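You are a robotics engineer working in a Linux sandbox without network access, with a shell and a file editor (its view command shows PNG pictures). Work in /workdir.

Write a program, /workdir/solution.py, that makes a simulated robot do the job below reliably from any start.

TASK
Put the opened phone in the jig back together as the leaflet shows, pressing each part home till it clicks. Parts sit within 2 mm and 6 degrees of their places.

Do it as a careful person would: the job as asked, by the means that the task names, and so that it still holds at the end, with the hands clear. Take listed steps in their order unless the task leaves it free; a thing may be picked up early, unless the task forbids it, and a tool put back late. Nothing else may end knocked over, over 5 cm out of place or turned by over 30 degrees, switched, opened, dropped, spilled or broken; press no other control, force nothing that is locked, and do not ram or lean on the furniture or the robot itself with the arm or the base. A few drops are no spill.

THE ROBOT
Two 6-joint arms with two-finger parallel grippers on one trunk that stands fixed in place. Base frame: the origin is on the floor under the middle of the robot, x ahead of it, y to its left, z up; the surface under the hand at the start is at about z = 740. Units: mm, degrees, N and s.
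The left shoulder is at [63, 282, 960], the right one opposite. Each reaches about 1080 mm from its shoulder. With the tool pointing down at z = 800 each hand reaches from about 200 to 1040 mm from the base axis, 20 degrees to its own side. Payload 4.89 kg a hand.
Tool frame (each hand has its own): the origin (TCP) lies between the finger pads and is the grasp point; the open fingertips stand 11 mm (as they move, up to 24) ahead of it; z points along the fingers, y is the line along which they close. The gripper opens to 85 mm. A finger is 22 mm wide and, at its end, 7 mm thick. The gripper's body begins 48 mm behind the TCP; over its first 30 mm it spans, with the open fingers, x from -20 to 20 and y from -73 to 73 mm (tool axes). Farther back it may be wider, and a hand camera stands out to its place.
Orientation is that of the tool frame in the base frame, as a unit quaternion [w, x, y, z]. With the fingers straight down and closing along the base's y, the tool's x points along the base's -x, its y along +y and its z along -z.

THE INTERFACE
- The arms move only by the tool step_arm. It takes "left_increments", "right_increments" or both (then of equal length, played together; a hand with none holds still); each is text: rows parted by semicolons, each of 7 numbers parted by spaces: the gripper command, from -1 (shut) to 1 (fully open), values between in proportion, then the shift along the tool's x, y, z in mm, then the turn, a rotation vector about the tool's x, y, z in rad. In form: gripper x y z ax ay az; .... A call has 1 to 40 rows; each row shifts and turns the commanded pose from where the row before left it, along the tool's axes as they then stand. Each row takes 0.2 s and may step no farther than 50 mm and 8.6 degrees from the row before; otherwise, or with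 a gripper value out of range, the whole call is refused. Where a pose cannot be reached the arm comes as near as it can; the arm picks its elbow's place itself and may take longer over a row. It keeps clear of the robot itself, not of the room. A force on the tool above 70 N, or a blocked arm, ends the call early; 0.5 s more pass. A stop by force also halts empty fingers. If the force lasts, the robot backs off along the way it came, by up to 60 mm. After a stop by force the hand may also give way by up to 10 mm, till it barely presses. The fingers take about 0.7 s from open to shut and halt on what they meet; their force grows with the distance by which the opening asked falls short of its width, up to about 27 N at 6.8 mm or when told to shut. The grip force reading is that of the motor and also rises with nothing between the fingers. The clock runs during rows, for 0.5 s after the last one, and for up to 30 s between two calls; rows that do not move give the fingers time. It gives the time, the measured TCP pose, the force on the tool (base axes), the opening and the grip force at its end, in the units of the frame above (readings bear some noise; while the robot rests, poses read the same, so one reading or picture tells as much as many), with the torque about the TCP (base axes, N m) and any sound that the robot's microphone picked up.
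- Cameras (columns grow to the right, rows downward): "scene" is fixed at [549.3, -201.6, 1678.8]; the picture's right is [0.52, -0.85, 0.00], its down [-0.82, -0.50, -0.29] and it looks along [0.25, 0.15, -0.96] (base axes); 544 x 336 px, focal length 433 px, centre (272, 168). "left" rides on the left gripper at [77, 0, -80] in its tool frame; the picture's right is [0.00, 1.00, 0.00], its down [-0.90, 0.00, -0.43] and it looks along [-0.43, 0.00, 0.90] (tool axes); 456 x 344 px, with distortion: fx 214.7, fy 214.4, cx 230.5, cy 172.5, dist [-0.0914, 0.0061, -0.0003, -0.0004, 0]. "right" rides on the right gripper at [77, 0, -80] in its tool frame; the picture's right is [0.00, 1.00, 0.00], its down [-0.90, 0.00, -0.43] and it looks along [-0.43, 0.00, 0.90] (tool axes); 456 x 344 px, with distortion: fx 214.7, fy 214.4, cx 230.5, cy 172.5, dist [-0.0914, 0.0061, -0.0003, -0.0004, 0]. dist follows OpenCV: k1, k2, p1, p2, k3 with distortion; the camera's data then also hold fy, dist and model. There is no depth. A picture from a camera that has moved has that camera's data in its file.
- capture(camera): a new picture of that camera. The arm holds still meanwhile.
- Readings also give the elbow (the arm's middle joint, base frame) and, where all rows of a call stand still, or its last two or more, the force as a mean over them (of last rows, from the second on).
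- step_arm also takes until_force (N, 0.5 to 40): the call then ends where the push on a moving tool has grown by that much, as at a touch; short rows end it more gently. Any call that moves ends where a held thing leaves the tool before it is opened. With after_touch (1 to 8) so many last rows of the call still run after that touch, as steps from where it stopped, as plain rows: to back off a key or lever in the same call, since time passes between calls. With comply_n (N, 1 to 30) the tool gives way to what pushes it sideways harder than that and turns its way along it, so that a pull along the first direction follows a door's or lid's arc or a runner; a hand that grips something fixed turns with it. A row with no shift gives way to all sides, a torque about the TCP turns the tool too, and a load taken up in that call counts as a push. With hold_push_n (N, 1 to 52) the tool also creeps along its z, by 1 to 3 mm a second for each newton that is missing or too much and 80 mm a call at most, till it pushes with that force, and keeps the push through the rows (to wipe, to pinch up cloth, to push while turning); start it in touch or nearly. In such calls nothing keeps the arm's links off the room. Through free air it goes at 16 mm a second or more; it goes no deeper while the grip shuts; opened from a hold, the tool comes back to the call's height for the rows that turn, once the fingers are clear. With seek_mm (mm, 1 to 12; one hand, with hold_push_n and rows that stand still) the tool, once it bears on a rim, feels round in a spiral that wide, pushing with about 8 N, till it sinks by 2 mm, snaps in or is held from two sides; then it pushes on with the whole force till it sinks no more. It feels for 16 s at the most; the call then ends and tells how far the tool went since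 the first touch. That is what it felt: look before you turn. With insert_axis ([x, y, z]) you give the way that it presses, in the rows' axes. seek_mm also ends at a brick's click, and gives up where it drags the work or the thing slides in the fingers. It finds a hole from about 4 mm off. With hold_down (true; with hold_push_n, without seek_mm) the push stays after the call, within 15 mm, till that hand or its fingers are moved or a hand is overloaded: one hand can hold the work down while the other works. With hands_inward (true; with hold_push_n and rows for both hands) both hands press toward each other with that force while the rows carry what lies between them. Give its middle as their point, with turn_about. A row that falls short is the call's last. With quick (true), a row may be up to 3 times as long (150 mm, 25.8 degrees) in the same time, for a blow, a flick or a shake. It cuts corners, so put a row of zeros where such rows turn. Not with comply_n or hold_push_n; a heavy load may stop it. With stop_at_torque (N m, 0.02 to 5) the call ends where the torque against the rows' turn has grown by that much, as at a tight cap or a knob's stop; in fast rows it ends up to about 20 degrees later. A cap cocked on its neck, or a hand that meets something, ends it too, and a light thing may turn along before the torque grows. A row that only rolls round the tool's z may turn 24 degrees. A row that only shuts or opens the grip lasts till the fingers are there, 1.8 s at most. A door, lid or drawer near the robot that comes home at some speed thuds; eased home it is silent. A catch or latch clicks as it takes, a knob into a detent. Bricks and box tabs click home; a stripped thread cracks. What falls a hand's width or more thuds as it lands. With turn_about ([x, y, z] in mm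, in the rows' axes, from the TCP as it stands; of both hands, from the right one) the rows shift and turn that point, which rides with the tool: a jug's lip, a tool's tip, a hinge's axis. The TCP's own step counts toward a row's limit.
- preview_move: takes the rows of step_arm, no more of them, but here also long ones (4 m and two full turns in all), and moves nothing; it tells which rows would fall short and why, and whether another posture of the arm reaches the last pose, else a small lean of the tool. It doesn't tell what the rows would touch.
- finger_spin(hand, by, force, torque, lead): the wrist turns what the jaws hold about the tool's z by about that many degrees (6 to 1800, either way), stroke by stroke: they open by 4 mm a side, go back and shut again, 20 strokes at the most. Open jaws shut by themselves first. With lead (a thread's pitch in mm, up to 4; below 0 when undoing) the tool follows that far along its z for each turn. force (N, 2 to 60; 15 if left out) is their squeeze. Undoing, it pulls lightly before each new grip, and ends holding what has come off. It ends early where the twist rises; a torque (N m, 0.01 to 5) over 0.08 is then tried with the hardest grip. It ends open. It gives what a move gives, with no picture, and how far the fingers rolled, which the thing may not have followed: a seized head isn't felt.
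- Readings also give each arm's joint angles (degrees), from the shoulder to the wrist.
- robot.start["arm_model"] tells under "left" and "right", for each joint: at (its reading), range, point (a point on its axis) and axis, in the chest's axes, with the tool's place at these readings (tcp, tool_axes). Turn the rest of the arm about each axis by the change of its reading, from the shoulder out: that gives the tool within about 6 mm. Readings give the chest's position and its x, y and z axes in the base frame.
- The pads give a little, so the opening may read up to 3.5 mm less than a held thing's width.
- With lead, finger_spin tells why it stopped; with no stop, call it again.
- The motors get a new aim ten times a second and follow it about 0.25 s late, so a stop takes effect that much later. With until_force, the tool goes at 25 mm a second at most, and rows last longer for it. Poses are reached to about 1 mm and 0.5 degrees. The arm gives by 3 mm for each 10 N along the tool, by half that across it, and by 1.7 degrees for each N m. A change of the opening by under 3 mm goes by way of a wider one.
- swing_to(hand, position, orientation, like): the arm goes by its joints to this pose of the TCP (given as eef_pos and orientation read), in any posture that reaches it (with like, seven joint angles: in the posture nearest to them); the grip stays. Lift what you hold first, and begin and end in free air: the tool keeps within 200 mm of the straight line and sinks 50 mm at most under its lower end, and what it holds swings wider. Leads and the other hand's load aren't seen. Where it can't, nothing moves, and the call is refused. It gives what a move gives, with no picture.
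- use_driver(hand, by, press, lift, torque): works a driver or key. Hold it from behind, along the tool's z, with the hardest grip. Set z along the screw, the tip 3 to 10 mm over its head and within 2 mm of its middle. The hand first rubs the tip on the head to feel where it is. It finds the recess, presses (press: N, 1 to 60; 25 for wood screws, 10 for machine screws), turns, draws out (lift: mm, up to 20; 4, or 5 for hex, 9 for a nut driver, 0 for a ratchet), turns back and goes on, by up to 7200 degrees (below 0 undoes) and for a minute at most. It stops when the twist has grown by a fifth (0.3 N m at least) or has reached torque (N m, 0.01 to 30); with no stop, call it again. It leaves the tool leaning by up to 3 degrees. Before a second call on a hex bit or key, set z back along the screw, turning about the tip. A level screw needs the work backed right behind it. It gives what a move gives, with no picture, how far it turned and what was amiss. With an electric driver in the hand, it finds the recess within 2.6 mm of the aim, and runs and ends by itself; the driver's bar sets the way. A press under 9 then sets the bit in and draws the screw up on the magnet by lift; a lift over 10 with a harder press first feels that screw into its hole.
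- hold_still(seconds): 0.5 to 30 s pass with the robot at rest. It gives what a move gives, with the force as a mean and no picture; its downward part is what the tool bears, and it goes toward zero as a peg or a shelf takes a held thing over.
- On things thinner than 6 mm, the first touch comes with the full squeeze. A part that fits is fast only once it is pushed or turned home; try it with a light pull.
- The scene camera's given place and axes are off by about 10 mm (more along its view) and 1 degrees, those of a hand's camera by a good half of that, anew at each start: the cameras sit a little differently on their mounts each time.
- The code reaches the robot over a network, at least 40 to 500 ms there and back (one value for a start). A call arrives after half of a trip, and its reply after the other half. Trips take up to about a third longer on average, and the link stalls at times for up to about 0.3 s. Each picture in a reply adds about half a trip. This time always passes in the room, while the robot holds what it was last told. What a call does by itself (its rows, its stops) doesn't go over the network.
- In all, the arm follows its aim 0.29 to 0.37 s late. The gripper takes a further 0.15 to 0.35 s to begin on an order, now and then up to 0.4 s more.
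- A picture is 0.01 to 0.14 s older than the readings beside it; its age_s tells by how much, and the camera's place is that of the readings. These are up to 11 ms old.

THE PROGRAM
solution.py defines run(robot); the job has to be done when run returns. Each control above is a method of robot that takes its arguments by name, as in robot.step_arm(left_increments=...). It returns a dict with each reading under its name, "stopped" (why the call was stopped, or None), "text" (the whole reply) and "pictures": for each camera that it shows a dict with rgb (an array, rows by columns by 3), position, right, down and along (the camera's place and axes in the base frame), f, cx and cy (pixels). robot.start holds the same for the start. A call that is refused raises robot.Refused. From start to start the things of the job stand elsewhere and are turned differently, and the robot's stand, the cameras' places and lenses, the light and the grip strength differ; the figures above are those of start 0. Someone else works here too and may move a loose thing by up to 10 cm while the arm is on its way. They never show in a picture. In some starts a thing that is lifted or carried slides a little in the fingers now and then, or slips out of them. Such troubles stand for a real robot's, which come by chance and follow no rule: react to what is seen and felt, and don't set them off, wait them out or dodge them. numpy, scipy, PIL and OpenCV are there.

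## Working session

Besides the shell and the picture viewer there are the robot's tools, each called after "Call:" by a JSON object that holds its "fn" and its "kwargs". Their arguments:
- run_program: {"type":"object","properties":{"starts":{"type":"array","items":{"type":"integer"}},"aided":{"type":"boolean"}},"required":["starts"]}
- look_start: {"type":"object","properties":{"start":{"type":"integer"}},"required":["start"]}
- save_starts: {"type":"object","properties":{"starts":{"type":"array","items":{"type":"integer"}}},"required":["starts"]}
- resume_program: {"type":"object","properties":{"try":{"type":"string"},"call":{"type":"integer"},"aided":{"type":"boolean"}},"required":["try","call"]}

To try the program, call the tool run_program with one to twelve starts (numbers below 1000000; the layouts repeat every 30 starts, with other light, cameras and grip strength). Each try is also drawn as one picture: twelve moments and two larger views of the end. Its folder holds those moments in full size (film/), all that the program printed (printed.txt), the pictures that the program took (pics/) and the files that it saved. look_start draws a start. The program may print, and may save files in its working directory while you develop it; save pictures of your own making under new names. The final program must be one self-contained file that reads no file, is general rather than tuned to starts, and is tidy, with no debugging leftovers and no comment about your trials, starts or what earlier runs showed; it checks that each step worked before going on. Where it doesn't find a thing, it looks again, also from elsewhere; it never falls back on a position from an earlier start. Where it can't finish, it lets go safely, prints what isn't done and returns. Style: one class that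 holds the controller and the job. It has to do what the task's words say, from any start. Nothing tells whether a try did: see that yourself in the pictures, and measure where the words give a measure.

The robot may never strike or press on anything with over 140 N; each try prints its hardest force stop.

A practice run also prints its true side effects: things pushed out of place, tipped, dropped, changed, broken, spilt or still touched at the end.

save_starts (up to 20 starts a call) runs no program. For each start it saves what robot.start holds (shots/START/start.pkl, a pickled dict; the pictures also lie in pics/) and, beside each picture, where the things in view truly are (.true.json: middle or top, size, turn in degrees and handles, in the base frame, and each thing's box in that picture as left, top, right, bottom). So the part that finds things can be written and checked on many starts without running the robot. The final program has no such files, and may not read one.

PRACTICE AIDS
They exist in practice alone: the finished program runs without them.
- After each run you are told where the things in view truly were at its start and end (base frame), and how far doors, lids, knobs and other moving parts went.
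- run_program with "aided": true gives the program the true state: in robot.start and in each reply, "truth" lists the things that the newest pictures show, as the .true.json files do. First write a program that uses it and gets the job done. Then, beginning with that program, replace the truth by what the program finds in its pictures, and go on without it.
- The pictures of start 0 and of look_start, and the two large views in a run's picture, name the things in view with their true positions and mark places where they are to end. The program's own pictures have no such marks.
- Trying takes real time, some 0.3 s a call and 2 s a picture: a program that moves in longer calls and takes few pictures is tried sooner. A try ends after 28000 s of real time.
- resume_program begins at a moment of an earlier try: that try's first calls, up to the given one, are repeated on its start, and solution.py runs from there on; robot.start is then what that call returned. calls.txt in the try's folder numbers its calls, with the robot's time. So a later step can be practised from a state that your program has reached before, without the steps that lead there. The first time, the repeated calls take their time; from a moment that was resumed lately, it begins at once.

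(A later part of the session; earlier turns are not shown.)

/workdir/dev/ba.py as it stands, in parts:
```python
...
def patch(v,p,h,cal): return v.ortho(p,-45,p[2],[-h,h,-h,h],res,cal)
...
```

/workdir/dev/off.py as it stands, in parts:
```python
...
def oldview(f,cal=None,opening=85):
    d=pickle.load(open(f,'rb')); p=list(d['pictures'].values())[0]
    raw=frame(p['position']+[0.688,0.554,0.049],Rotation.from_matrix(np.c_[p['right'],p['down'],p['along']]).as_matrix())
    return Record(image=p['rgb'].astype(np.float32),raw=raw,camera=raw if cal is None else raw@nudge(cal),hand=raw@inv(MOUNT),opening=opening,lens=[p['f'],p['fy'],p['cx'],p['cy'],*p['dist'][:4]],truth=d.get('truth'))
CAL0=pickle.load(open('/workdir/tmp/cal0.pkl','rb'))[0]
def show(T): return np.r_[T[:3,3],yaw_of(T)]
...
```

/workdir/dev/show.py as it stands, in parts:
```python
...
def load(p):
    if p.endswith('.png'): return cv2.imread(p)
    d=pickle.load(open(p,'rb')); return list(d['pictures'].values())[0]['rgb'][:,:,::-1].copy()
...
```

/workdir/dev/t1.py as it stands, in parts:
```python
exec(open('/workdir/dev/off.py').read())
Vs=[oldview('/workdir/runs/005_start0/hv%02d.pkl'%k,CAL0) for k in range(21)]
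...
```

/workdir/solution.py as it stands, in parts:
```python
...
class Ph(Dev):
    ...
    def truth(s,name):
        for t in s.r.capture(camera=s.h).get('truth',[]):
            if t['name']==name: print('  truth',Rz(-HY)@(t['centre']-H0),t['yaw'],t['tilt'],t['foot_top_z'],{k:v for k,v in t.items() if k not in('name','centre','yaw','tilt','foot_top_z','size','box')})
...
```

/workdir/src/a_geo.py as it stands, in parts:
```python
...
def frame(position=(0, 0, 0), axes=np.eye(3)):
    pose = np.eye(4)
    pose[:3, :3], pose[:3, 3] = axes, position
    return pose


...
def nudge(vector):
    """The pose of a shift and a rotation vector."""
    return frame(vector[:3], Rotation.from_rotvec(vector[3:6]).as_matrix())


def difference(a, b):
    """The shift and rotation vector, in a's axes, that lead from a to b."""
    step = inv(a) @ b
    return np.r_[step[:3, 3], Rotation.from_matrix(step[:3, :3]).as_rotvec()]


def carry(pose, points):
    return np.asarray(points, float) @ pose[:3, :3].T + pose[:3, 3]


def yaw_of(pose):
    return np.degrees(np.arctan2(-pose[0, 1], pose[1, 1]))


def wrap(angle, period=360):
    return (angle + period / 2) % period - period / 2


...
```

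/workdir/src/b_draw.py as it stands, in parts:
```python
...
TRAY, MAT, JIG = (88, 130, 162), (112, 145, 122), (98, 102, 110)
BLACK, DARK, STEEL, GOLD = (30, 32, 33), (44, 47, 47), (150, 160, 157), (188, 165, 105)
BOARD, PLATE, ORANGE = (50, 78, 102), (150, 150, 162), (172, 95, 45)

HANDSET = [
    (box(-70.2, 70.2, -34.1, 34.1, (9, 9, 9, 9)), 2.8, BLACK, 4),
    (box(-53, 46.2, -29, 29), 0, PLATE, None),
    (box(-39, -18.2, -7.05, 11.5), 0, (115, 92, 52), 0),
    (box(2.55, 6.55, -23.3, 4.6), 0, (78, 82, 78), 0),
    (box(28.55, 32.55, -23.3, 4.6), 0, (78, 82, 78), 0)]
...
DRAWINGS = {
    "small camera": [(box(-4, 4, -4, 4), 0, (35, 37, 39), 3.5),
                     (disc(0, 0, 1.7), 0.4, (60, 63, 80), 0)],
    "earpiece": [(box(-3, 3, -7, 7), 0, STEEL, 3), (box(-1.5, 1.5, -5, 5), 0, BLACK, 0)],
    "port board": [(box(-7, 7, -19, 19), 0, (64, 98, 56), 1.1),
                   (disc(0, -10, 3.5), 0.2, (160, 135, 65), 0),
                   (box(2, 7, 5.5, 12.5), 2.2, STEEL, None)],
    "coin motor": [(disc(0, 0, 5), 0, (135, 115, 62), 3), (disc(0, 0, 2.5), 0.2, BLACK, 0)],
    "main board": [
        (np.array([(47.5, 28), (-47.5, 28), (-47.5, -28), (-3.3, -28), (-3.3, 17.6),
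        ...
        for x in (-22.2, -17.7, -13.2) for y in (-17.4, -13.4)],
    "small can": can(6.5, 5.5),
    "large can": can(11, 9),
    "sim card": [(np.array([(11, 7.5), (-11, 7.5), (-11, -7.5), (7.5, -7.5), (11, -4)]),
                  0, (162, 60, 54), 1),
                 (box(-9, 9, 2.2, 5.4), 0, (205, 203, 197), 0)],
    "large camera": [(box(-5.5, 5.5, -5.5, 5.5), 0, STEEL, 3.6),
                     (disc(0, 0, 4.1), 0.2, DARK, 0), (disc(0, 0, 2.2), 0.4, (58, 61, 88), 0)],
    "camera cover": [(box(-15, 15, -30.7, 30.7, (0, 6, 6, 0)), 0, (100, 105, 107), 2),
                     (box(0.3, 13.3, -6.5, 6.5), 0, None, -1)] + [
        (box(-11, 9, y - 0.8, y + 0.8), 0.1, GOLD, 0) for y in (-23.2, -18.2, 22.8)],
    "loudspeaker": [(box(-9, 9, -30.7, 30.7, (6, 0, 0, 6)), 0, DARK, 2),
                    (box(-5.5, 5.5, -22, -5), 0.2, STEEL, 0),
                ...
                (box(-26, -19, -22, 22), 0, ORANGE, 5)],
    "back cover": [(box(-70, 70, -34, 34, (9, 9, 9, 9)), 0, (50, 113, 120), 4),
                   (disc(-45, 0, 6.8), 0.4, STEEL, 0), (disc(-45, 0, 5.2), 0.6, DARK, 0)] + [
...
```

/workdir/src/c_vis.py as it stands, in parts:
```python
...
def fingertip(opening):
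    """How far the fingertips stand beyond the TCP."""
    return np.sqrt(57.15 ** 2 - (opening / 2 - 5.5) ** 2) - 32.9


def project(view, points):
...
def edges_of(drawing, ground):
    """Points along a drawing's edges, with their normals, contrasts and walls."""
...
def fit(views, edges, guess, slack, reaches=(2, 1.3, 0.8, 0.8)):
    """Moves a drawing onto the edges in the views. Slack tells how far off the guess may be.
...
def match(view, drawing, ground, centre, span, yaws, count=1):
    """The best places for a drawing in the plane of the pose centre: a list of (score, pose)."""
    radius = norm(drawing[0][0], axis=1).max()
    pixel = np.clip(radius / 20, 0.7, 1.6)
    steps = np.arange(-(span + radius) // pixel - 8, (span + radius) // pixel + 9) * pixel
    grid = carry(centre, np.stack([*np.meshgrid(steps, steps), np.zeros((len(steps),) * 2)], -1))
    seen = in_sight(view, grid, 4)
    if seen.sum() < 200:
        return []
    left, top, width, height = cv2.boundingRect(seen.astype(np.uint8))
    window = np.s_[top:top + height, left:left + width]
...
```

```bash
cd /workdir; python3 - <<'EOF'
s=open('src/b_draw.py').read()
a=s.index('HANDSET = ['); b=s.index('def can')
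s=s[:a]+'''HANDSET = [(box(*clamp), 0, ORANGE, 3) for clamp in (
    (-58, -37.8, 33, 42), (37.8, 58, 33, 42), (-58, -37.8, -42, -33), (37.8, 58, -42, -33),
    (-77.9, -69, -20, 20), (69, 77.9, -20, 20))] + [
    (box(-70.5, 70.5, -34.5, 34.5, (9, 9, 9, 9)), 2.8, BLACK, None),
    (box(-53, 46.2, -29, 29), 0, PLATE, None),
    (box(-39, -18.2, -7.05, 11.5), 0, (115, 92, 52), 0),
    (box(2.55, 6.55, -23.3, 4.6), 0, (78, 82, 78), 0),
    (box(28.55, 32.55, -23.3, 4.6), 0, (78, 82, 78), 0)]


'''+s[b:]
open('src/b_draw.py','w').write(s)
s=open('src/c_vis.py').read()
s=s.replace("radius = norm(drawing[0][0], axis=1).max()","radius = max(norm(patch[0], axis=1).max() for patch in drawing)")
open('src/c_vis.py','w').write(s)
EOF
cat > dev/t2.py <<'EOF'
exec(open('/workdir/dev/off.py').read())
H=at(742.67,-49.71,753,-45)
EC=edges_of(HANDSET[:8],JIG); EB=edges_of(HANDSET[6:8]+HANDSET[9:],JIG)
S={'earpiece':(-60.5,0,3,BLACK),'small camera':(-60,17,3.5,BLACK),'port board':(57,-8,1.1,BLACK),'coin motor':(57,21,3,BLACK),'main board':(-5.5,0,1.1,BLACK),'small can':(-45,-18.2,3.5,BOARD),'large can':(-22.8,15.9,3.5,BOARD),'sim card':(-22.4,-15.4,2.4,DARK),'large camera':(-45,0,5.1,BOARD),'camera cover':(-51.5,0,5.4,BLACK),'loudspeaker':(57,0,5.4,BLACK),'battery':(20,-7.5,5,BLACK),'back cover':(0,0,7,JIG)}
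def rel(p): return show(inv(H)@p)
def part(v,n):
    x,y,z,g=S[n]; h=match(v,DRAWINGS[n],g,H@at(x,y,z),4,range(-12,13,4))
    p,q=fit([v],edges_of(DRAWINGS[n],g),h[0][1],(2,2,.01,.01,.01,8)); return '%s m%.2f %s q%.2f'%(n,h[0][0],rel(p),q)
for f,ns in [('010/04',['earpiece']),('010/05',['earpiece']),('010/09',['small camera']),('010/10',['small camera']),('010/15',['port board']),('010/20',['coin motor']),('010/25',['main board','small camera','earpiece']),('012/05',['main board','small can','small camera','earpiece']),('012/10',['large can','main board']),('012/15',['sim card','main board']),('012/20',['large camera','small camera','earpiece','small can']),('012/25',['camera cover','large camera']),('012/30',['loudspeaker']),('012/35',['battery']),('012/40',['back cover'])]:
    v=oldview(glob.glob('/workdir/runs/%s_start0/%s_*.pkl'%tuple(f.split('/')))[0],CAL0,0)
    a,qa=fit([v],EC,H,(2,2,.01,.01,.01,2)); b,qb=fit([v],EB,H,(2,2,.01,.01,.01,2))
    print(f,'clamps',rel(a)[[0,1,3]],'%.2f'%qa,'bars',rel(b)[[0,1,3]],'%.2f'%qb)
    for n in ns: print('      ',part(v,n))
EOF
python3 dev/t2.py
```

```text
010/04 clamps [-0.32 -0.16  0.18] 1.00 bars [ 0.45 -0.22 -0.56] 1.00
       earpiece m0.78 [-60.58   0.04   3.     4.63] q1.00
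010/05 clamps [-0.61 -0.16  0.03] 1.00 bars [ 0.02 -0.27  0.13] 1.00
       earpiece m0.71 [-60.98   0.01   3.     4.1 ] q1.00
010/09 clamps [-0.49 -0.31 -0.01] 0.97 bars [ 0.13  0.01 -0.46] 1.00
       small camera m0.51 [-60.29  17.79   3.5   10.62] q0.86
010/10 clamps [-0.42 -0.33 -0.14] 0.92 bars [ 0.1   0.11 -0.1 ] 1.00
       small camera m0.54 [-60.46  17.92   3.5    8.24] q0.79
010/15 clamps [ 0.07 -0.1  -0.11] 0.90 bars [ 0.31 -0.61 -0.1 ] 1.00
       port board m0.63 [57.7  -8.95  1.1   1.01] q1.00
010/20 clamps [-0.01 -0.31  0.06] 0.91 bars [0.19 0.2  0.  ] 1.00
       coin motor m0.76 [57.2  21.16  3.   -8.  ] q1.00
010/25 clamps [-0.04 -0.05  0.08] 0.94 bars [ 0.25  0.4  -0.06] 1.00
       main board m0.51 [-5.34  0.69  1.1   0.4 ] q0.92
       small camera m0.63 [-60.22  17.65   3.5   13.85] q0.73
       earpiece m0.75 [-60.8    0.36   3.     3.96] q1.00
012/05 clamps [0.13 0.14 0.11] 0.84 bars [0.6  0.06 0.24] 1.00
       main board m0.52 [-5.17  0.33  1.1   0.9 ] q0.77
       small can m0.64 [-44.41 -18.43   3.5   -0.15] q1.00
       small camera m0.51 [-60.    16.69   3.5    1.18] q0.75
       earpiece m0.78 [-60.55  -0.28   3.     0.22] q1.00
012/10 clamps [-0.31 -0.13  0.05] 0.91 bars [ 0.36 -0.34 -0.21] 1.00
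       large can m0.66 [-22.78  15.67   3.5    0.51] q1.00
       main board m0.40 [-5.34  0.04  1.1   0.58] q0.51
012/15 clamps [-0.38 -0.02 -0.01] 0.99 bars [-0.34  0.22 -0.04] 1.00
       sim card m0.72 [-24.5  -15.04   2.4    3.66] q0.59
       main board m0.35 [-6.11  0.89  1.1   0.66] q0.51
012/20 clamps [-0.1  -0.16  0.09] 0.93 bars [-0.02  0.07  0.14] 1.00
       large camera m0.64 [-44.93   0.15   5.1    0.42] q0.92
       small camera m0.57 [-60.38  17.54   3.5   -0.12] q0.87
       earpiece m0.66 [-60.77   0.17   3.    -0.04] q1.00
       small can m0.65 [-44.69 -18.03   3.5    8.37] q1.00
012/25 clamps [-0.26 -0.25  0.  ] 0.96 bars [ 0.21 -0.43 -0.21] 1.00
       camera cover m0.37 [-51.85  -0.61   5.4    0.38] q0.99
       large camera m0.46 [-45.05  -0.61   5.1    0.66] q0.86
012/30 clamps [-0.11 -0.19 -0.04] 0.89 bars [-0.52 -0.59 -0.02] 1.00
       loudspeaker m0.23 [57.18 -0.57  5.4   0.08] q0.91
012/35 clamps [ 0.19 -0.19  0.  ] 0.94 bars [-0.32  0.41 -1.48] 0.15
       battery m0.63 [19.68 -8.08  5.    0.35] q1.00
012/40 clamps [-0.02 -0.41  0.1 ] 0.65 bars [ 0.  0. -0.] 0.00
       back cover m0.29 [-0.04  0.56  7.   -0.37] q0.88
```

```bash
cd /workdir; cat > src/d_job.py <<'EOF'
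# ---------------------------------------------------------------- how each part is handled

def part(name, seat, rest, period, grips, presses, ground=BLACK, base=None, depth=3.0,
         squeeze=2.0, clear=0.0):
    """seat: its top face when home, in the frame of the handset or of its base part.
    rest: the height of that face over the handset's floor while it waits on its rest.
    period: the turn after which it looks the same; 0 if it is round.
    grips: (turn of the hand, width, x, y). presses: (turn of the hand, x, y, height).
    ground: the colour around its seat. depth: how far the fingertips reach below its top.
    clear: how high the fingertips stay as they open, to spare the parts beside the seat.
    """
    return Record(name=name, seat=at(*seat), rest=rest, period=period, grips=grips,
                  presses=presses, ground=ground, base=base, depth=depth, squeeze=squeeze,
                  clear=clear, drawing=DRAWINGS[name])


PARTS = [
    part("small camera", (-60.2, 17.2, 3.5), 3.5, 90, [(0, 8, 5, 0)], [(0, 6, 0, 0)],
         depth=3.2, clear=2.8),
    part("earpiece", (-60.6, 0, 3), 3, 180, [(0, 14, 5.5, 0)], [(0, 6, -1, 0)], clear=4.0),
    part("port board", (57, -8.2, 1.1), 1.1, 360, [(90, 14, 0, 0)],
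         [(90, -1, 0, 2.2), (90, -1, -8, 0)], clear=4.0),
    part("coin motor", (57, 21, 3), 2.8, 0, [(90, 10, 0, 0)], [(90, 0, -3, 0)], clear=4.0),
    part("main board", (-5.4, 0, 1.1), 1.1, 360, [(0, 56, -24, 0), (90, 44.2, -25.4, 0)],
         [(90, -24, 0, 1.4), (0, -20, 12, 1.4)], squeeze=3, clear=4.0),
    part("small can", (-39.5, -18.2, 2.4), 0.8, 180, [(90, 13, 0, 0)], [(90, 0, 1, 0)],
         BOARD, "main board", depth=2.8, clear=3.3),
    part("large can", (-17.3, 15.9, 2.4), 0.8, 180, [(90, 22, 0, 2)], [(0, 0, 0, 0)],
         BOARD, "main board", depth=2.8, clear=3.3),
    part("large camera", (-39.4, 0, 4), 3.8, 90, [(0, 11, 0, 0)], [(0, 0, 0, 0)],
         BOARD, "main board", depth=3.0, clear=4.0),
    part("sim card", (-16.9, -15.4, 1.4), 1, 360, [(0, 15, 0, 0), (90, 22, 0, 0)],
         [(0, 0, 0, 0)], (92, 94, 94), "main board", depth=2.4, clear=4.2),
    part("camera cover", (-51.7, 0, 5.3), 1, 360, [(90, 30, 0, 0)],
         [(0, 0, 0, 0), (0, 0, 16, 0), (0, 0, -16, 0)], depth=2.9, squeeze=3),
    part("loudspeaker", (57.3, 0, 5.4), 1.7, 360, [(90, 18, 0, 0)],
         [(90, 0, 0, 0), (90, 0, 15, 0), (90, 0, -15, 0)], squeeze=3),
    part("battery", (19.8, -7.7, 5), 5.2, 360, [(0, 44, 0, 0), (90, 52, 0, 0)],
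         [(90, 0, 0, 0), (90, -14, 0, 0), (90, 14, 0, 0)], squeeze=3),
    part("back cover", (0, 0, 7), 6.9, 360, [(0, 68, 0, 0), (0, 68, 25, 0), (0, 68, -25, 0)],
         [(90, 0, 0, 0), (90, -40, 0, 0), (90, 40, 0, 0)], JIG, depth=4, squeeze=4),
]

FLOOR_GUESS = 753           # the handset's floor, a little over the bench
TRAVEL = 46                 # height of the TCP over that floor between places
OPEN = 85
TOOL = np.diag([-1.0, 1, -1, 1])
CAMERA = frame((-77, 0, 80), Rotation.from_matrix(
    np.transpose([(0, 1, 0), (0.9023, 0, 0.4311), (0.4311, 0, -0.9023)])).as_matrix())
SIDE = {"left": 1, "right": -1}


class Trouble(Exception):
    """The job cannot go on."""


class PhoneAssembly:
    """Drives the arms, looks through the hand cameras and does the job."""

    def __init__(self, robot):
        self.robot = robot
        self.reply = robot.start
        self.hand = "right"
        self.asked = {hand: OPEN for hand in SIDE}
        self.sounds = []
        self.mounts = {}
        self.handset = at(z=FLOOR_GUESS)
        self.sightings = {}
        self.seated = {}
        self.held = None

    # ------------------------------------------------------------ the arms

    def reading(self, name):
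        return self.reply[f"{self.hand}_{name}"]

    def pose(self):
        w, x, y, z = self.reading("orientation")
        return frame(self.reading("eef_pos"), Rotation.from_quat((x, y, z, w)).as_matrix()) @ TOOL

    def arm_for(self, hand, pose):
        """The azimuth of the arm's plane and the shoulder-to-wrist distance for a hand pose."""
        shoulder = np.add(self.reply["chest position"], (60, 420 * SIDE[hand], 0))
        wrist = carry(pose, (0, 0, 242)) - shoulder
        azimuth = np.arctan2(wrist[1], wrist[0]) + SIDE[hand] * np.arcsin(133 / norm(wrist[:2]))
        ahead = np.array([np.cos(azimuth), np.sin(azimuth), 0])
        link = np.cross(np.cross((0, 0, 1), ahead), pose[:3, 2])
        joint = wrist - 100 * link / norm(link)
        return np.degrees(azimuth), np.hypot(joint @ ahead, joint[2])

    def reaches(self, hand, pose):
        azimuth, stretch = self.arm_for(hand, pose)
        return stretch < 808 and abs(wrap(yaw_of(pose) - azimuth)) < 165

    def bearing(self, hand, pose):
        """The direction from a shoulder to a place."""
        return np.degrees(np.arctan2(pose[1, 3] - 420 * SIDE[hand], pose[0, 3] - 60))

    def send(self, steps, openings=None, **options):
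        """Plays steps in the hand's axes; tells whether something stopped them."""
        openings = [self.asked[self.hand]] * len(steps) if openings is None else openings
        rows = [" ".join(f"{value:.5f}" for value in
                         (np.clip(opening / 42.5 - 1, -1, 1), *step * np.tile((-1, 1, -1), 2)))
                for step, opening in zip(steps, openings)]
        self.asked[self.hand] = openings[-1]
        for first in range(0, len(rows), 40):
            increments = {f"{self.hand}_increments": "; ".join(rows[first:first + 40])}
            self.reply = self.robot.step_arm(**increments, **options)
            for line in self.reply["text"].splitlines():
                if line.startswith("heard:"):
                    self.sounds += [word.strip() for word in line[6:].split(",")]
            if self.reply["stopped"]:
                return True
        return False

    def move(self, target, stride=40, pause=0, **options):
        """Goes straight to a pose, turning the way that the wrist's range allows."""
        start = self.pose()
        middle = self.arm_for(self.hand, target)[0]
        yaws = [middle + wrap(yaw_of(pose) - middle) for pose in (start, target)]
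        leans = [(at(yaw=-yaw) @ pose)[:3, :3] for yaw, pose in zip(yaws, (start, target))]
        swing = Rotation.from_matrix(leans[0].T @ leans[1]).as_rotvec()
        shift = target[:3, 3] - start[:3, 3]
        angle = np.hypot(yaws[1] - yaws[0], np.degrees(norm(swing)))
        count = int(max(norm(shift) / stride, angle / 7.8)) + 1
        path = [at(*(start[:3, 3] + s * shift), (1 - s) * yaws[0] + s * yaws[1])
                @ frame(axes=leans[0] @ Rotation.from_rotvec(s * swing).as_matrix())
                for s in np.linspace(0, 1, count + 1)]
        steps = [difference(a, b) for a, b in zip(path, path[1:])]
        return self.send(steps + [np.zeros(6)] * pause, **options)

    def rise(self, height, stride=40, **options):
        return self.move(at(z=height) @ self.pose(), stride, **options)

    def travel(self, target, pause=0):
        """Goes to a pose by way of a height that clears everything on the bench."""
        level = self.handset[2, 3] + TRAVEL
        if self.pose()[2, 3] < level - 3:
            self.rise(level - self.pose()[2, 3], 12)
        low = target[2, 3] < level
        if self.move(at(z=low * (level - target[2, 3])) @ target, pause=pause * (not low)):
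            raise Trouble("the arm was stopped on its way")
        return low and self.move(target, 5, pause, until_force=4)

    def settle(self, target, tolerance=0.45):
        """Corrects the pose until the fingertips stand where they should."""
        tips = (0, 0, -fingertip(self.reading("opening")))
        for attempt in range(14):
            error = carry(target, tips) - carry(self.pose(), tips)
            error_here = error @ at(yaw=yaw_of(target))[:3, :3]
            step = difference(self.pose(), target)
            askew = np.degrees(norm(step[3:])) > 0.6
            if abs(error_here).max() < tolerance + 0.02 * attempt and not askew:
                return
            step = step if askew else np.r_[error @ self.pose()[:3, :3], 0, 0, 0]
            self.send([step, np.zeros(6)])

    def fingers(self, opening, rows=1):
        ramp = list(np.linspace(self.asked[self.hand], opening, rows + 1)[1:])
        self.send([np.zeros(6)] * (rows + 4), ramp + [opening] * 4)

    def park(self):
        """Lifts the hand and draws it back to its own side."""
        self.rise(max(0, self.handset[2, 3] + 120 - self.pose()[2, 3]))
        self.move(at(400, 500 * SIDE[self.hand], 1030))

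    def change_to(self, hand):
        if hand != self.hand:
            self.park()
            self.hand = hand
        if hand not in self.mounts:
            self.calibrate()

    # ------------------------------------------------------------ the cameras

    def picture(self):
        data = self.robot.capture(camera=self.hand)["pictures"][self.hand]
        axes = Rotation.from_matrix(np.c_[data["right"], data["down"], data["along"]])
        offset, correction = self.mounts.get(self.hand, (np.zeros(3), np.eye(4)))
        given = frame(data["position"] + offset, axes.as_matrix())
        return Record(image=data["rgb"].astype(np.float32), camera=given @ correction,
                      hand=given @ inv(CAMERA), opening=self.reading("opening"),
                      lens=(data["f"], data["fy"], data["cx"], data["cy"], *data["dist"][:4]))

    def look(self, place, yaw, distance, angle, lean=0):
        """Takes a picture that shows a place at an angle from the fingers' direction."""
        for lean in range(lean, 41, 4):
            hand = at(*place[:3, 3], yaw, lean) @ at(lean=angle) @ at(z=distance)
            hand = hand @ at(lean=-angle) @ at(*-CAMERA[:3, 3])
            hand[2, 3] = max(hand[2, 3], self.handset[2, 3] + TRAVEL)
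            if self.reaches(self.hand, hand):
                self.travel(hand, pause=2)
                return self.picture()
        return None

    def find_handset(self):
        """Looks over the bench from high up until the handset in its jig shows."""
        for x, y in ((640, 0), (640, -250), (640, 250), (420, 0), (420, -250), (420, 250)):
            place = at(x, y, FLOOR_GUESS)
            view = self.look(place, 0, 330, 10)
            hits = view and match(view, HANDSET, JIG, place, 330, range(-180, 180, 4))
            if hits and hits[0][0] > 0.3:
                self.handset = hits[0][1]
                return
        raise Trouble("the handset was not found")

    def handset_drawing(self):
        """The handset with its seated parts; their own edges are left out."""
        return HANDSET + [(carry(pose, np.insert(DRAWINGS[name][0][0], 2, 0, 1))[:, :2], 0,
                           DRAWINGS[name][0][2], None) for name, pose in self.seated.items()]

    def calibrate(self):
        """Finds how the hand's camera sits, and the handset's pose, from views all round it."""
        drawing = self.handset_drawing()
        edges = edges_of(drawing, JIG)
        marks = np.array([(x, y, 0) for x in (-60, 0, 60) for y in (-35, 0, 35)])
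        facing = yaw_of(self.handset) + 90 * round(
            (self.bearing(self.hand, self.handset) - yaw_of(self.handset)) / 90)
        views, pixels, offsets = [], [], []
        self.asked[self.hand] = OPEN
        for turn, lean in ((0, -24), (-90, -24), (-90, 24), (0, 24), (90, 24), (90, -24), (0, 0)):
            view = self.look(self.handset, facing + turn, 165, 12, lean)
            if view is None:
                continue
            offsets.append((self.pose() @ CAMERA - view.camera)[:3, 3])
            hits = match(view, drawing, JIG, self.handset, 30, range(-6, 7, 2))
            pose, share = fit([view], edges, hits[0][1], (5, 5, 10, 2, 2, 3),
                              (3, 2, 2, 1.3, 0.8, 0.8))
            if share > 0.6:
                views.append(view)
                pixels.append(project(view, carry(pose, marks)))
        if len(views) < 5:
            raise Trouble(f"the {self.hand} camera did not show the handset well")
        offset = np.mean(offsets, 0)

        def errors(x):
            corners = carry(self.handset @ at(*x[6:]), marks)
            return np.ravel([project(Record(camera=at(*offset) @ view.camera @ nudge(x),
                                            lens=view.lens), corners) - seen
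                             for view, seen in zip(views, pixels)])

        x = least_squares(errors, np.zeros(10), loss="soft_l1", f_scale=0.3, x_scale="jac").x
        self.mounts[self.hand] = offset, nudge(x)
        self.handset = self.handset @ at(*x[6:])
        self.note("calibrated", x, errors(x).std(), len(views), offset)

    def note(self, *things):
        pass

    def survey(self, parts):
        """Looks over the bench around the handset and notes where the parts may lie."""
        self.asked[self.hand] = OPEN
        self.sightings.update({part.name: [] for part in parts})
        for x, y in ((-200, -80), (-200, 90), (0, 90), (200, 90), (200, -50)):
            place = self.handset @ at(x, y)
            view = self.look(place, yaw_of(self.handset) + 90, 215, 12)
            for part in parts if view else ():
                stride = 10 if norm(part.drawing[0][0], axis=1).max() < 16 else 4
                self.sightings[part.name] += match(
                    view, part.drawing, TRAY, place @ at(z=part.rest), 190,
                    range(0, part.period or 1, stride), 2)
        for part in parts:
            self.sightings[part.name].sort(key=lambda hit: -hit[0])

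    def measure(self, part, guess):
        """Measures a waiting part from two sides; None if it is not there."""
        self.asked[self.hand] = OPEN
        radius = norm(part.drawing[0][0], axis=1).max()
        views = []
        for turn in (25, -25):
            view = self.look(guess, self.bearing(self.hand, guess) + turn,
                             max(140, 2.4 * radius), 24)
            if view is None:
                return None
            if not views:
                hits = match(view, part.drawing, TRAY, guess, 12, range(-9, 10, 3))
                if not hits:
                    return None
                guess = hits[0][1]
            views.append(view)
        pose, share = fit(views, edges_of(part.drawing, TRAY), guess,
                          (3, 3, 0.1, 0.01, 0.01, 6 if part.period else 0.01))
        self.note("measured", part.name, hits[0][0], share, pose)
        return pose if share > 0.6 else None

    def seat(self, part):
        return self.handset @ self.seated.get(part.base, np.eye(4)) @ part.seat

    def inspect(self, part):
        """Looks straight down on a part's seat; gives the part's pose there, or None."""
        seat = self.seat(part)
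        radius = norm(part.drawing[0][0], axis=1).max()
        view = self.look(seat, yaw_of(self.handset) + 90, 128 + 0.3 * radius, 4, -4)
        hits = match(view, part.drawing, part.ground, seat, 5,
                     range(-15, 16, 3) if part.period else [0])
        pose, share = fit([view], edges_of(part.drawing, part.ground), hits[0][1],
                          (2, 2, 0.01, 0.01, 0.01, 8 if part.period else 0.01))
        self.note("inspected", part.name, hits[0][0], share, pose)
        return pose if share > 0.5 else None

    # ------------------------------------------------------------ handling a part

    def plan(self, part, pose):
        """The best way to take a part to its seat: the hand, the width, and the grip's pose."""
        seat, outward = self.seat(part), yaw_of(self.handset) + 90
        ways = []
        for hand in SIDE:
            for rank, (turn, width, x, y) in enumerate(part.grips):
                lies = pose if part.period else at(*pose[:3, 3], self.bearing(hand, pose) - turn)
                for flip in (0, 180):
                    for lean in range(0, 37, 2):
                        grip = at(x, y, 0, turn + flip, lean) @ at(
                            min(lean / 4, 5), 0, fingertip(width) - part.depth)
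                        away = abs(wrap(yaw_of(lies @ grip) - outward))
                        if (away < 122 and self.reaches(hand, lies @ grip)
                                and self.reaches(hand, seat @ grip)):
                            cost = lean + away / 40 + 3 * rank + 4 * (hand != self.hand)
                            ways.append((cost, Record(hand=hand, width=width, grip=grip,
                                                      lies=lies)))
                            break
        if not ways:
            raise Trouble(f"the {part.name} lies out of reach")
        return min(ways, key=lambda way: way[0])[1]

    def upright(self, part, pose):
        """Of the poses in which a part looks the same, the one turned least from its seat."""
        yaw = wrap(yaw_of(pose) - yaw_of(self.handset), part.period or 1e-6)
        return at(*pose[:3, 3], yaw_of(self.handset) + yaw)

    def find(self, part):
        for again in range(2):
            if again:
                self.survey([other for other in PARTS if other.name not in self.seated])
            for _, guess in self.sightings[part.name][:2]:
                guess = self.upright(part, guess)
                self.change_to(self.plan(part, guess).hand)
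                pose = self.measure(part, guess)
                if pose is not None:
                    return self.upright(part, pose)
        raise Trouble(f"the {part.name} was not found")

    def holding(self, width):
        return self.reading("grasp_force") > 1.5 and abs(self.reading("opening") - width) < 2

    def pick(self, part, pose):
        way = self.plan(part, pose)
        self.change_to(way.hand)
        target = way.lies @ way.grip
        self.asked[self.hand] = way.width + 7
        self.travel(at(z=8) @ target)
        self.settle(at(z=6) @ target, 1)
        self.move(target, 2, until_force=3)
        self.settle(target)
        self.fingers(way.width - part.squeeze, 6)
        self.fingers(way.width + 2)
        self.fingers(way.width - part.squeeze)
        grip = inv(way.lies) @ self.pose()
        error = difference(way.grip, grip)
        self.held = Record(width=way.width, pose=inv(way.grip @ at(error[0], 0, error[2])))
        self.note("gripped", part.name, way, error)
        self.rise(8, 4)
        return self.holding(way.width)

    def put(self, part):
        target = self.seat(part) @ at(z=1.6) @ inv(self.held.pose)
        corners = carry(target, [(x, 0, -fingertip(self.held.width)) for x in (-11, 11)])
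        target = at(z=max(0, self.handset[2, 3] + part.clear - corners[:, 2].min())) @ target
        self.travel(at(z=5) @ target, pause=1)
        self.note("over", part.name)
        self.settle(at(z=4) @ target, 0.8)
        if self.move(target, 0.5, until_force=2):
            target[2, 3] = self.pose()[2, 3] + 0.8
            self.note("touched", part.name)
        self.settle(target)
        self.note("releasing", part.name)
        self.fingers(self.held.width + 1.2)
        self.note("released", part.name)
        self.held = None
        self.rise(8, 4)

    def press(self, part):
        """Presses a part with the shut fingertips; tells whether it clicked."""
        self.asked[self.hand] = 0
        clicks = self.sounds.count("snap")
        for turn, x, y, height in part.presses:
            target = self.seat(part) @ at(x, y, height + fingertip(0) + 4, turn)
            self.travel(target)
            self.settle(target, 0.9)
            self.rise(-6.5, 0.5, until_force=3)
            if self.sounds.count("snap") == clicks:
                self.send([np.zeros(6)] * 4, hold_push_n=8)
            self.note("pressed", part.name)
            self.rise(6, 6)
            if self.sounds.count("snap") > clicks:
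                return True
        return False

    def assemble(self, part):
        for _ in range(3):
            if self.pick(part, self.find(part)):
                break
        self.put(part)
        self.asked[self.hand] = 0
        self.inspect(part)
        clicked = self.press(part)
        pose = self.inspect(part)
        self.seated[part.name] = inv(self.handset) @ (self.seat(part) if pose is None else pose)
        self.note("done", part.name, clicked)

    def run(self):
        self.hand = "left"
        self.park()
        self.hand = "right"
        try:
            self.find_handset()
            self.calibrate()
            self.survey(PARTS)
            for part in PARTS:
                self.assemble(part)
        except Trouble as trouble:
            print("Not done:", trouble)
        self.park()


def run(robot):
    PhoneAssembly(robot).run()
EOF
cat > dev/hooks.py <<'EOF'


import pickle
np.set_printoptions(suppress=True, precision=2, linewidth=200)
TRUE = {'port board':'green port board','main board':'blue main board','small can':'small shield can','large can':'large shield can','camera cover':'grey camera cover','loudspeaker':'black loudspeaker','battery':'orange-tipped battery','back cover':'teal back cover'}
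class Logged(PhoneAssembly):
    count=0; truth={}; tag='start'; nsound=0
    def picture(self):
        robot=self.robot; outer=self
        class Spy:
            def capture(s,**k):
                r=robot.capture(**k); outer.truth={t['name']:t for t in r.get('truth',[])}; return r
        self.robot=Spy(); v=super().picture(); self.robot=robot
        import inspect as I
        who=[f.function for f in I.stack()[1:4] if f.function not in('look','note')][0]
        self.count+=1; name='v%03d_%s_%s'%(self.count,who,self.tag.replace(' ','_'))
        d=dict(vars(v)); d['image']=v.image.astype(np.uint8); d.update(truth=self.truth,handset=self.handset,held=self.held and vars(self.held),seated=dict(self.seated),arm=self.hand,time=self.reply['time_s'])
        pickle.dump(d,open(name+'.pkl','wb')); return v
    def assemble(self,part):
        self.tag=part.name; print('==',part.name,'t',self.reply['time_s'],'v',self.count); return super().assemble(part)
    def send(self,*a,**k):
        r=super().send(*a,**k)
        if len(self.sounds)>self.nsound: print('   HEARD',self.sounds[self.nsound:],'t',self.reply['time_s']); self.nsound=len(self.sounds)
        if r and 'until_force' not in k: print('   STOPPED',self.reply['stopped'])
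        return r
    def rel(self,T,ref): q=inv(ref)@T; return np.r_[q[:3,3],yaw_of(q)]
    def true(self,name,ref):
        t=self.truth.get(TRUE.get(name,name))
        if not t: return 'true -'
        return 'true %s tilt %s z %s'%(self.rel(at(*t['centre'],t['yaw']),ref)[[0,1,3]],t['tilt'],np.array(t['foot_top_z'])-753)
    def tips(self,name):
        P={p.name:p for p in PARTS}[name]; s=self.seat(P); T=self.pose()
        low=carry(T,[(x,0,-fingertip(self.reading('opening'))) for x in(-11,11)])[:,2].min()-self.handset[2,3]
        return '%s low %.1f op %.1f/%.1f'%(self.rel(T@self.held.pose,s) if self.held else self.rel(T,s)[:2],low,self.reading('opening'),self.reading('grasp_force'))
    def note(self,what,*a):
        P={p.name:p for p in PARTS}
        if what=='calibrated': print(what,self.hand,a[0][:3],np.degrees(a[0][3:6]),'sd %.2f'%a[1],a[2],a[3],'handset',self.rel(self.handset,at(742.67,-49.71,753,-45)),'t',self.reply['time_s'])
        elif what=='measured': print('  measured m%.2f q%.2f'%a[1:3],self.rel(a[3],self.handset),self.true(a[0],a[3]))
        elif what=='inspected': print('  inspected m%.2f q%.2f'%a[1:3],self.rel(a[3],self.seat(P[a[0]]))[[0,1,3]],self.true(a[0],self.seat(P[a[0]])))
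        elif what=='gripped':
            self.picture(); w=a[1]; print('  gripped',w.hand,w.width,'yaw %.0f lean %.0f'%(yaw_of(self.pose()),np.degrees(np.arccos(w.grip[2,2]))),a[2][:3],'op',self.reading('opening'),self.reading('grasp_force'),self.true(a[0],self.pose()@self.held.pose))
        elif what=='over':
            self.picture(); print('  over',self.tips(a[0]),self.true(a[0],self.pose()@self.held.pose))
        elif what in('touched','releasing','released','pressed'): print('  '+what,self.tips(a[0]))
        else: print('  '+what,*a)
    def survey(self,parts):
        super().survey(parts)
        print('survey',' | '.join('%s %s'%(p.name[:7],' '.join('%.2f'%h[0] for h in self.sightings[p.name][:3])) for p in parts))
def run(robot):
    Logged(robot).run()
    print('\n'*3000+'end')
EOF
cat > dev/build.sh <<'EOF'
cat /workdir/src/[a-d]_*.py "$@" > /workdir/solution.py
EOF
sh dev/build.sh dev/hooks.py; python3 - <<'EOF'
import pickle,time,sys
sys.path.insert(0,'/workdir/dev')
exec(open('/workdir/solution.py').read())
from lib import stretch
r=Record(start=pickle.load(open('/workdir/shots/0/start.pkl','rb')))
a=PhoneAssembly(r)
for h in SIDE:
    T=at(900,-100,780,45,20); print(a.arm_for(h,T),stretch(h,T[:3,3],(T@TOOL)[:3,:3]))
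print(a.pose(),a.arm_for('right',a.pose()))
a.handset=at(742.67,-49.71,753,-45)
import json,glob
TR={TRUE.get(p.name,p.name):p for p in PARTS}
for s in range(30):
    seen={}
    for f in glob.glob(f'/workdir/shots/{s}/**/*.true.json',recursive=True):
        d=json.load(open(f)); d=d if isinstance(d,list) else d.get('things',d)
        for t in d: seen[t['name']]=t
    o=[]; a.hand='right'
    for n,p in TR.items():
        if n not in seen: o.append('   -    '); continue
        t=seen[n]
        try: w=a.plan(p,at(*t['centre'][:2],753+p.rest,t['yaw'])); a.hand=w.hand; o.append('%s%2d%4d/%-2d'%(w.hand[0],w.width,yaw_of(w.grip),round(np.degrees(np.arccos(min(1,w.grip[2,2]))))))
        except Trouble: o.append('  XXX   ')
    print(s,*o)
EOF
```

```text
(np.float64(-28.66393777284199), np.float64(864.5349105220175)) 864.4964004169691
(np.float64(9.19899088827044), np.float64(717.4382688742495)) 717.5997176743803
[[   1.     0.     0.   645.9]
 [   0.     1.     0.  -219.2]
 [   0.     0.     1.  1006.4]
 [   0.     0.     0.     1. ]] (np.float64(6.499627809546821), np.float64(581.3253316708729))
0    -     r14 180/0  r14  89/0     -     r56   0/0  r13  89/0  r22  89/0  r11 180/0  r22  90/20 r30  89/0  r18  89/0  r44 180/0  r68   0/0 
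1 r 8   0/0  r14   0/0  r14  89/0     -     r56   0/0  r13  89/0  r22  89/0  r11   0/0  r22  90/6  r30  89/0  r18  89/0  r44 180/0  r68   0/0 
2 r 8 180/0  r14 180/0  r14  89/0     -     r56   0/0  r13  89/0  r22  89/0  r11 180/0  r22  90/20 r30  89/0  r18  89/0  r44 180/0  r68 180/0 
3 r 8   0/0  r14   0/0  r14  89/0     -     r56   0/0  r13  89/0  r22  89/0  r11   0/0  r22  90/6  r30  89/0  r18  89/0  r44 180/0  r68   0/0 
4    -     r14 180/0  r14  89/0     -     r56   0/0  r13  89/0  r22  89/0  r11 180/0  r22  90/20 r30  89/0  r18  89/0  r44   0/0  r68   0/0 
5    -     r14   0/0  r14  89/0     -     r56   0/0  r13  89/0  r22  89/0  r11   0/0  r22  90/8  r30  89/0  r18  89/0  r44   0/0  l68   0/0 
6    -     r14   0/0  r14  89/0     -     r56   0/0  r13  89/0  r22  89/0  r11   0/0  r15 180/0  r30  89/0  r18  89/0  r44   0/0  r68   0/0 
7 r 8   0/0  r14   0/0  r14  89/0     -     r56   0/0  r13  89/0  r22  89/0  r11   0/0  r22  90/20 r30  89/0  r18  89/0  r44   0/0  r68 180/0 
8 r 8 180/0  r14 180/0  r14  89/0     -     r56   0/0  r13  89/0  r22  89/0  r11 180/0  r22  90/14 r30  89/0  r18  89/0  r44   0/0  r68   0/0 
9    -     r14 180/0  r14  89/0     -     r56   0/0  r13  89/0  r22  89/0  r11 180/0  r15   0/4  r30  89/0  r18  89/0  r44 180/0  r68   0/0 
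10    -     r14   0/0  r14  89/0     -     r56   0/0  r13  89/0  r22  89/0  r11   0/0  r15 180/0  r30  89/0  r18  89/0  r44   0/0  r68   0/0 
11    -     r14   0/0  r14  89/0     -     r56   0/0  r13  89/0  r22  89/0  r11   0/0  r22  90/8  r30  89/0  r18  89/0  r44   0/0  r68 180/0 
12    -     r14   0/0  r14  89/0     -     r56   0/0  r13  89/0  r22  89/0  r11   0/0  r22  90/14 r30  89/0  r18  89/0  r44   0/0  r68   0/0 
13    -        -     r14  89/0     -     r56   0/0  r13  89/0  r22  89/0  r11 180/0  r15   0/4  r30  89/0  r18  89/0  r44 180/0  r68   0/0 
14 r 8   0/0  r14   0/0  r14  89/0     -     r56   0/0  r13  89/0  r22  89/0  r11   0/0  r22  90/4  r30  89/0  r18  89/0  r44   0/0  r68   0/0 
15    -     r14   0/0  r14  89/0     -     r56   0/0  r13  89/0  r22  89/0  r11   0/0  r15   0/0  r30  89/0  r18  89/0  r44 180/0  r68 180/0 
16 r 8   0/0  r14   0/0  r14  90/4     -     r56   0/0  r13  89/0  r22  89/0  r11   0/0  r22  90/26 r30  89/0  r18  89/0  r44 180/0  l68   0/0 
17    -     r14 180/0  r14  89/0     -     r56   0/0  r13  89/0  r22  89/0  l11 180/0  r15   0/0  r30  89/0  r18  89/0  r44 180/0  l68   0/10
18    -     r14 180/0  r14  89/0     -     r56   0/0  r13  89/0  r22  89/0  r11 180/0  r15   0/0  r30  89/0  r18  89/0  r44 180/0  r68   0/0 
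19 r 8   0/0  r14   0/0  r14  89/0     -     r56   0/0  r13  89/0  r22  89/0  r11   0/0  r22  90/16 r30  89/0  r18  89/0  r44 180/0  r68 180/0 
20    -        -     r14  89/0     -     r56   0/0  r13  89/0  r22  89/0  r11   0/0  r22  90/18 r30  89/0  r18  89/0  r44 180/0  r68   0/0 
21    -     r14   0/0  r14  89/0     -     r56   0/0  r13  89/0  r22  89/0  r11   0/0  r22  90/12 r30  89/0  r18  89/0  r44   0/0  r68   0/0 
22 r 8   0/0  r14   0/0  r14  89/0     -     r56   0/0  r13  89/0  r22  89/0  r11   0/0  r15   0/2  r30  89/0  r18  89/0  r44   0/0  r68 180/0 
23    -        -     r14  89/0     -     r56   0/0  r13  89/0  r22  89/0     -     r22  90/6  r30  89/0  r18  89/0  r44   0/0  r68   0/0 
24 r 8 180/0  r14 180/0  r14  89/0     -     r56   0/0  r13  89/0  r22  89/0  r11 180/0  r22  90/10 r30  89/0  r18  89/0  r44 180/0  r68 180/0 
25    -     r14   0/0  r14  90/4     -     r56   0/0  r13  89/0  r22  89/0  r11   0/0  r22  90/24 r30  89/0  r18  89/0  r44   0/0  l68 180/0 
26    -        -     r14  89/0     -     r56   0/0  r13  89/0  r22  89/0  r11   0/0  r22  90/6  r30  89/0  r18  89/0  r44   0/0  r68   0/0 
27    -     r14 180/0  r14  89/0     -     r56   0/0  r13  89/0  r22  89/0  r11 180/0  r22  90/6  r30  89/0  r18  89/0  r44   0/0  r68   0/0 
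28    -        -     r14  89/0     -     r56   0/0  r13  89/0  r22  89/0  r11   0/0  r15   0/6  r30  89/0  r18  89/0  r44 180/0  r68 180/0 
29    -        -     r14  89/0     -     r56   0/0  r13  89/0  r22  89/0  r11   0/0  r22  90/10 r30  89/0  r18  89/0  r44   0/0  r68 180/0 
```

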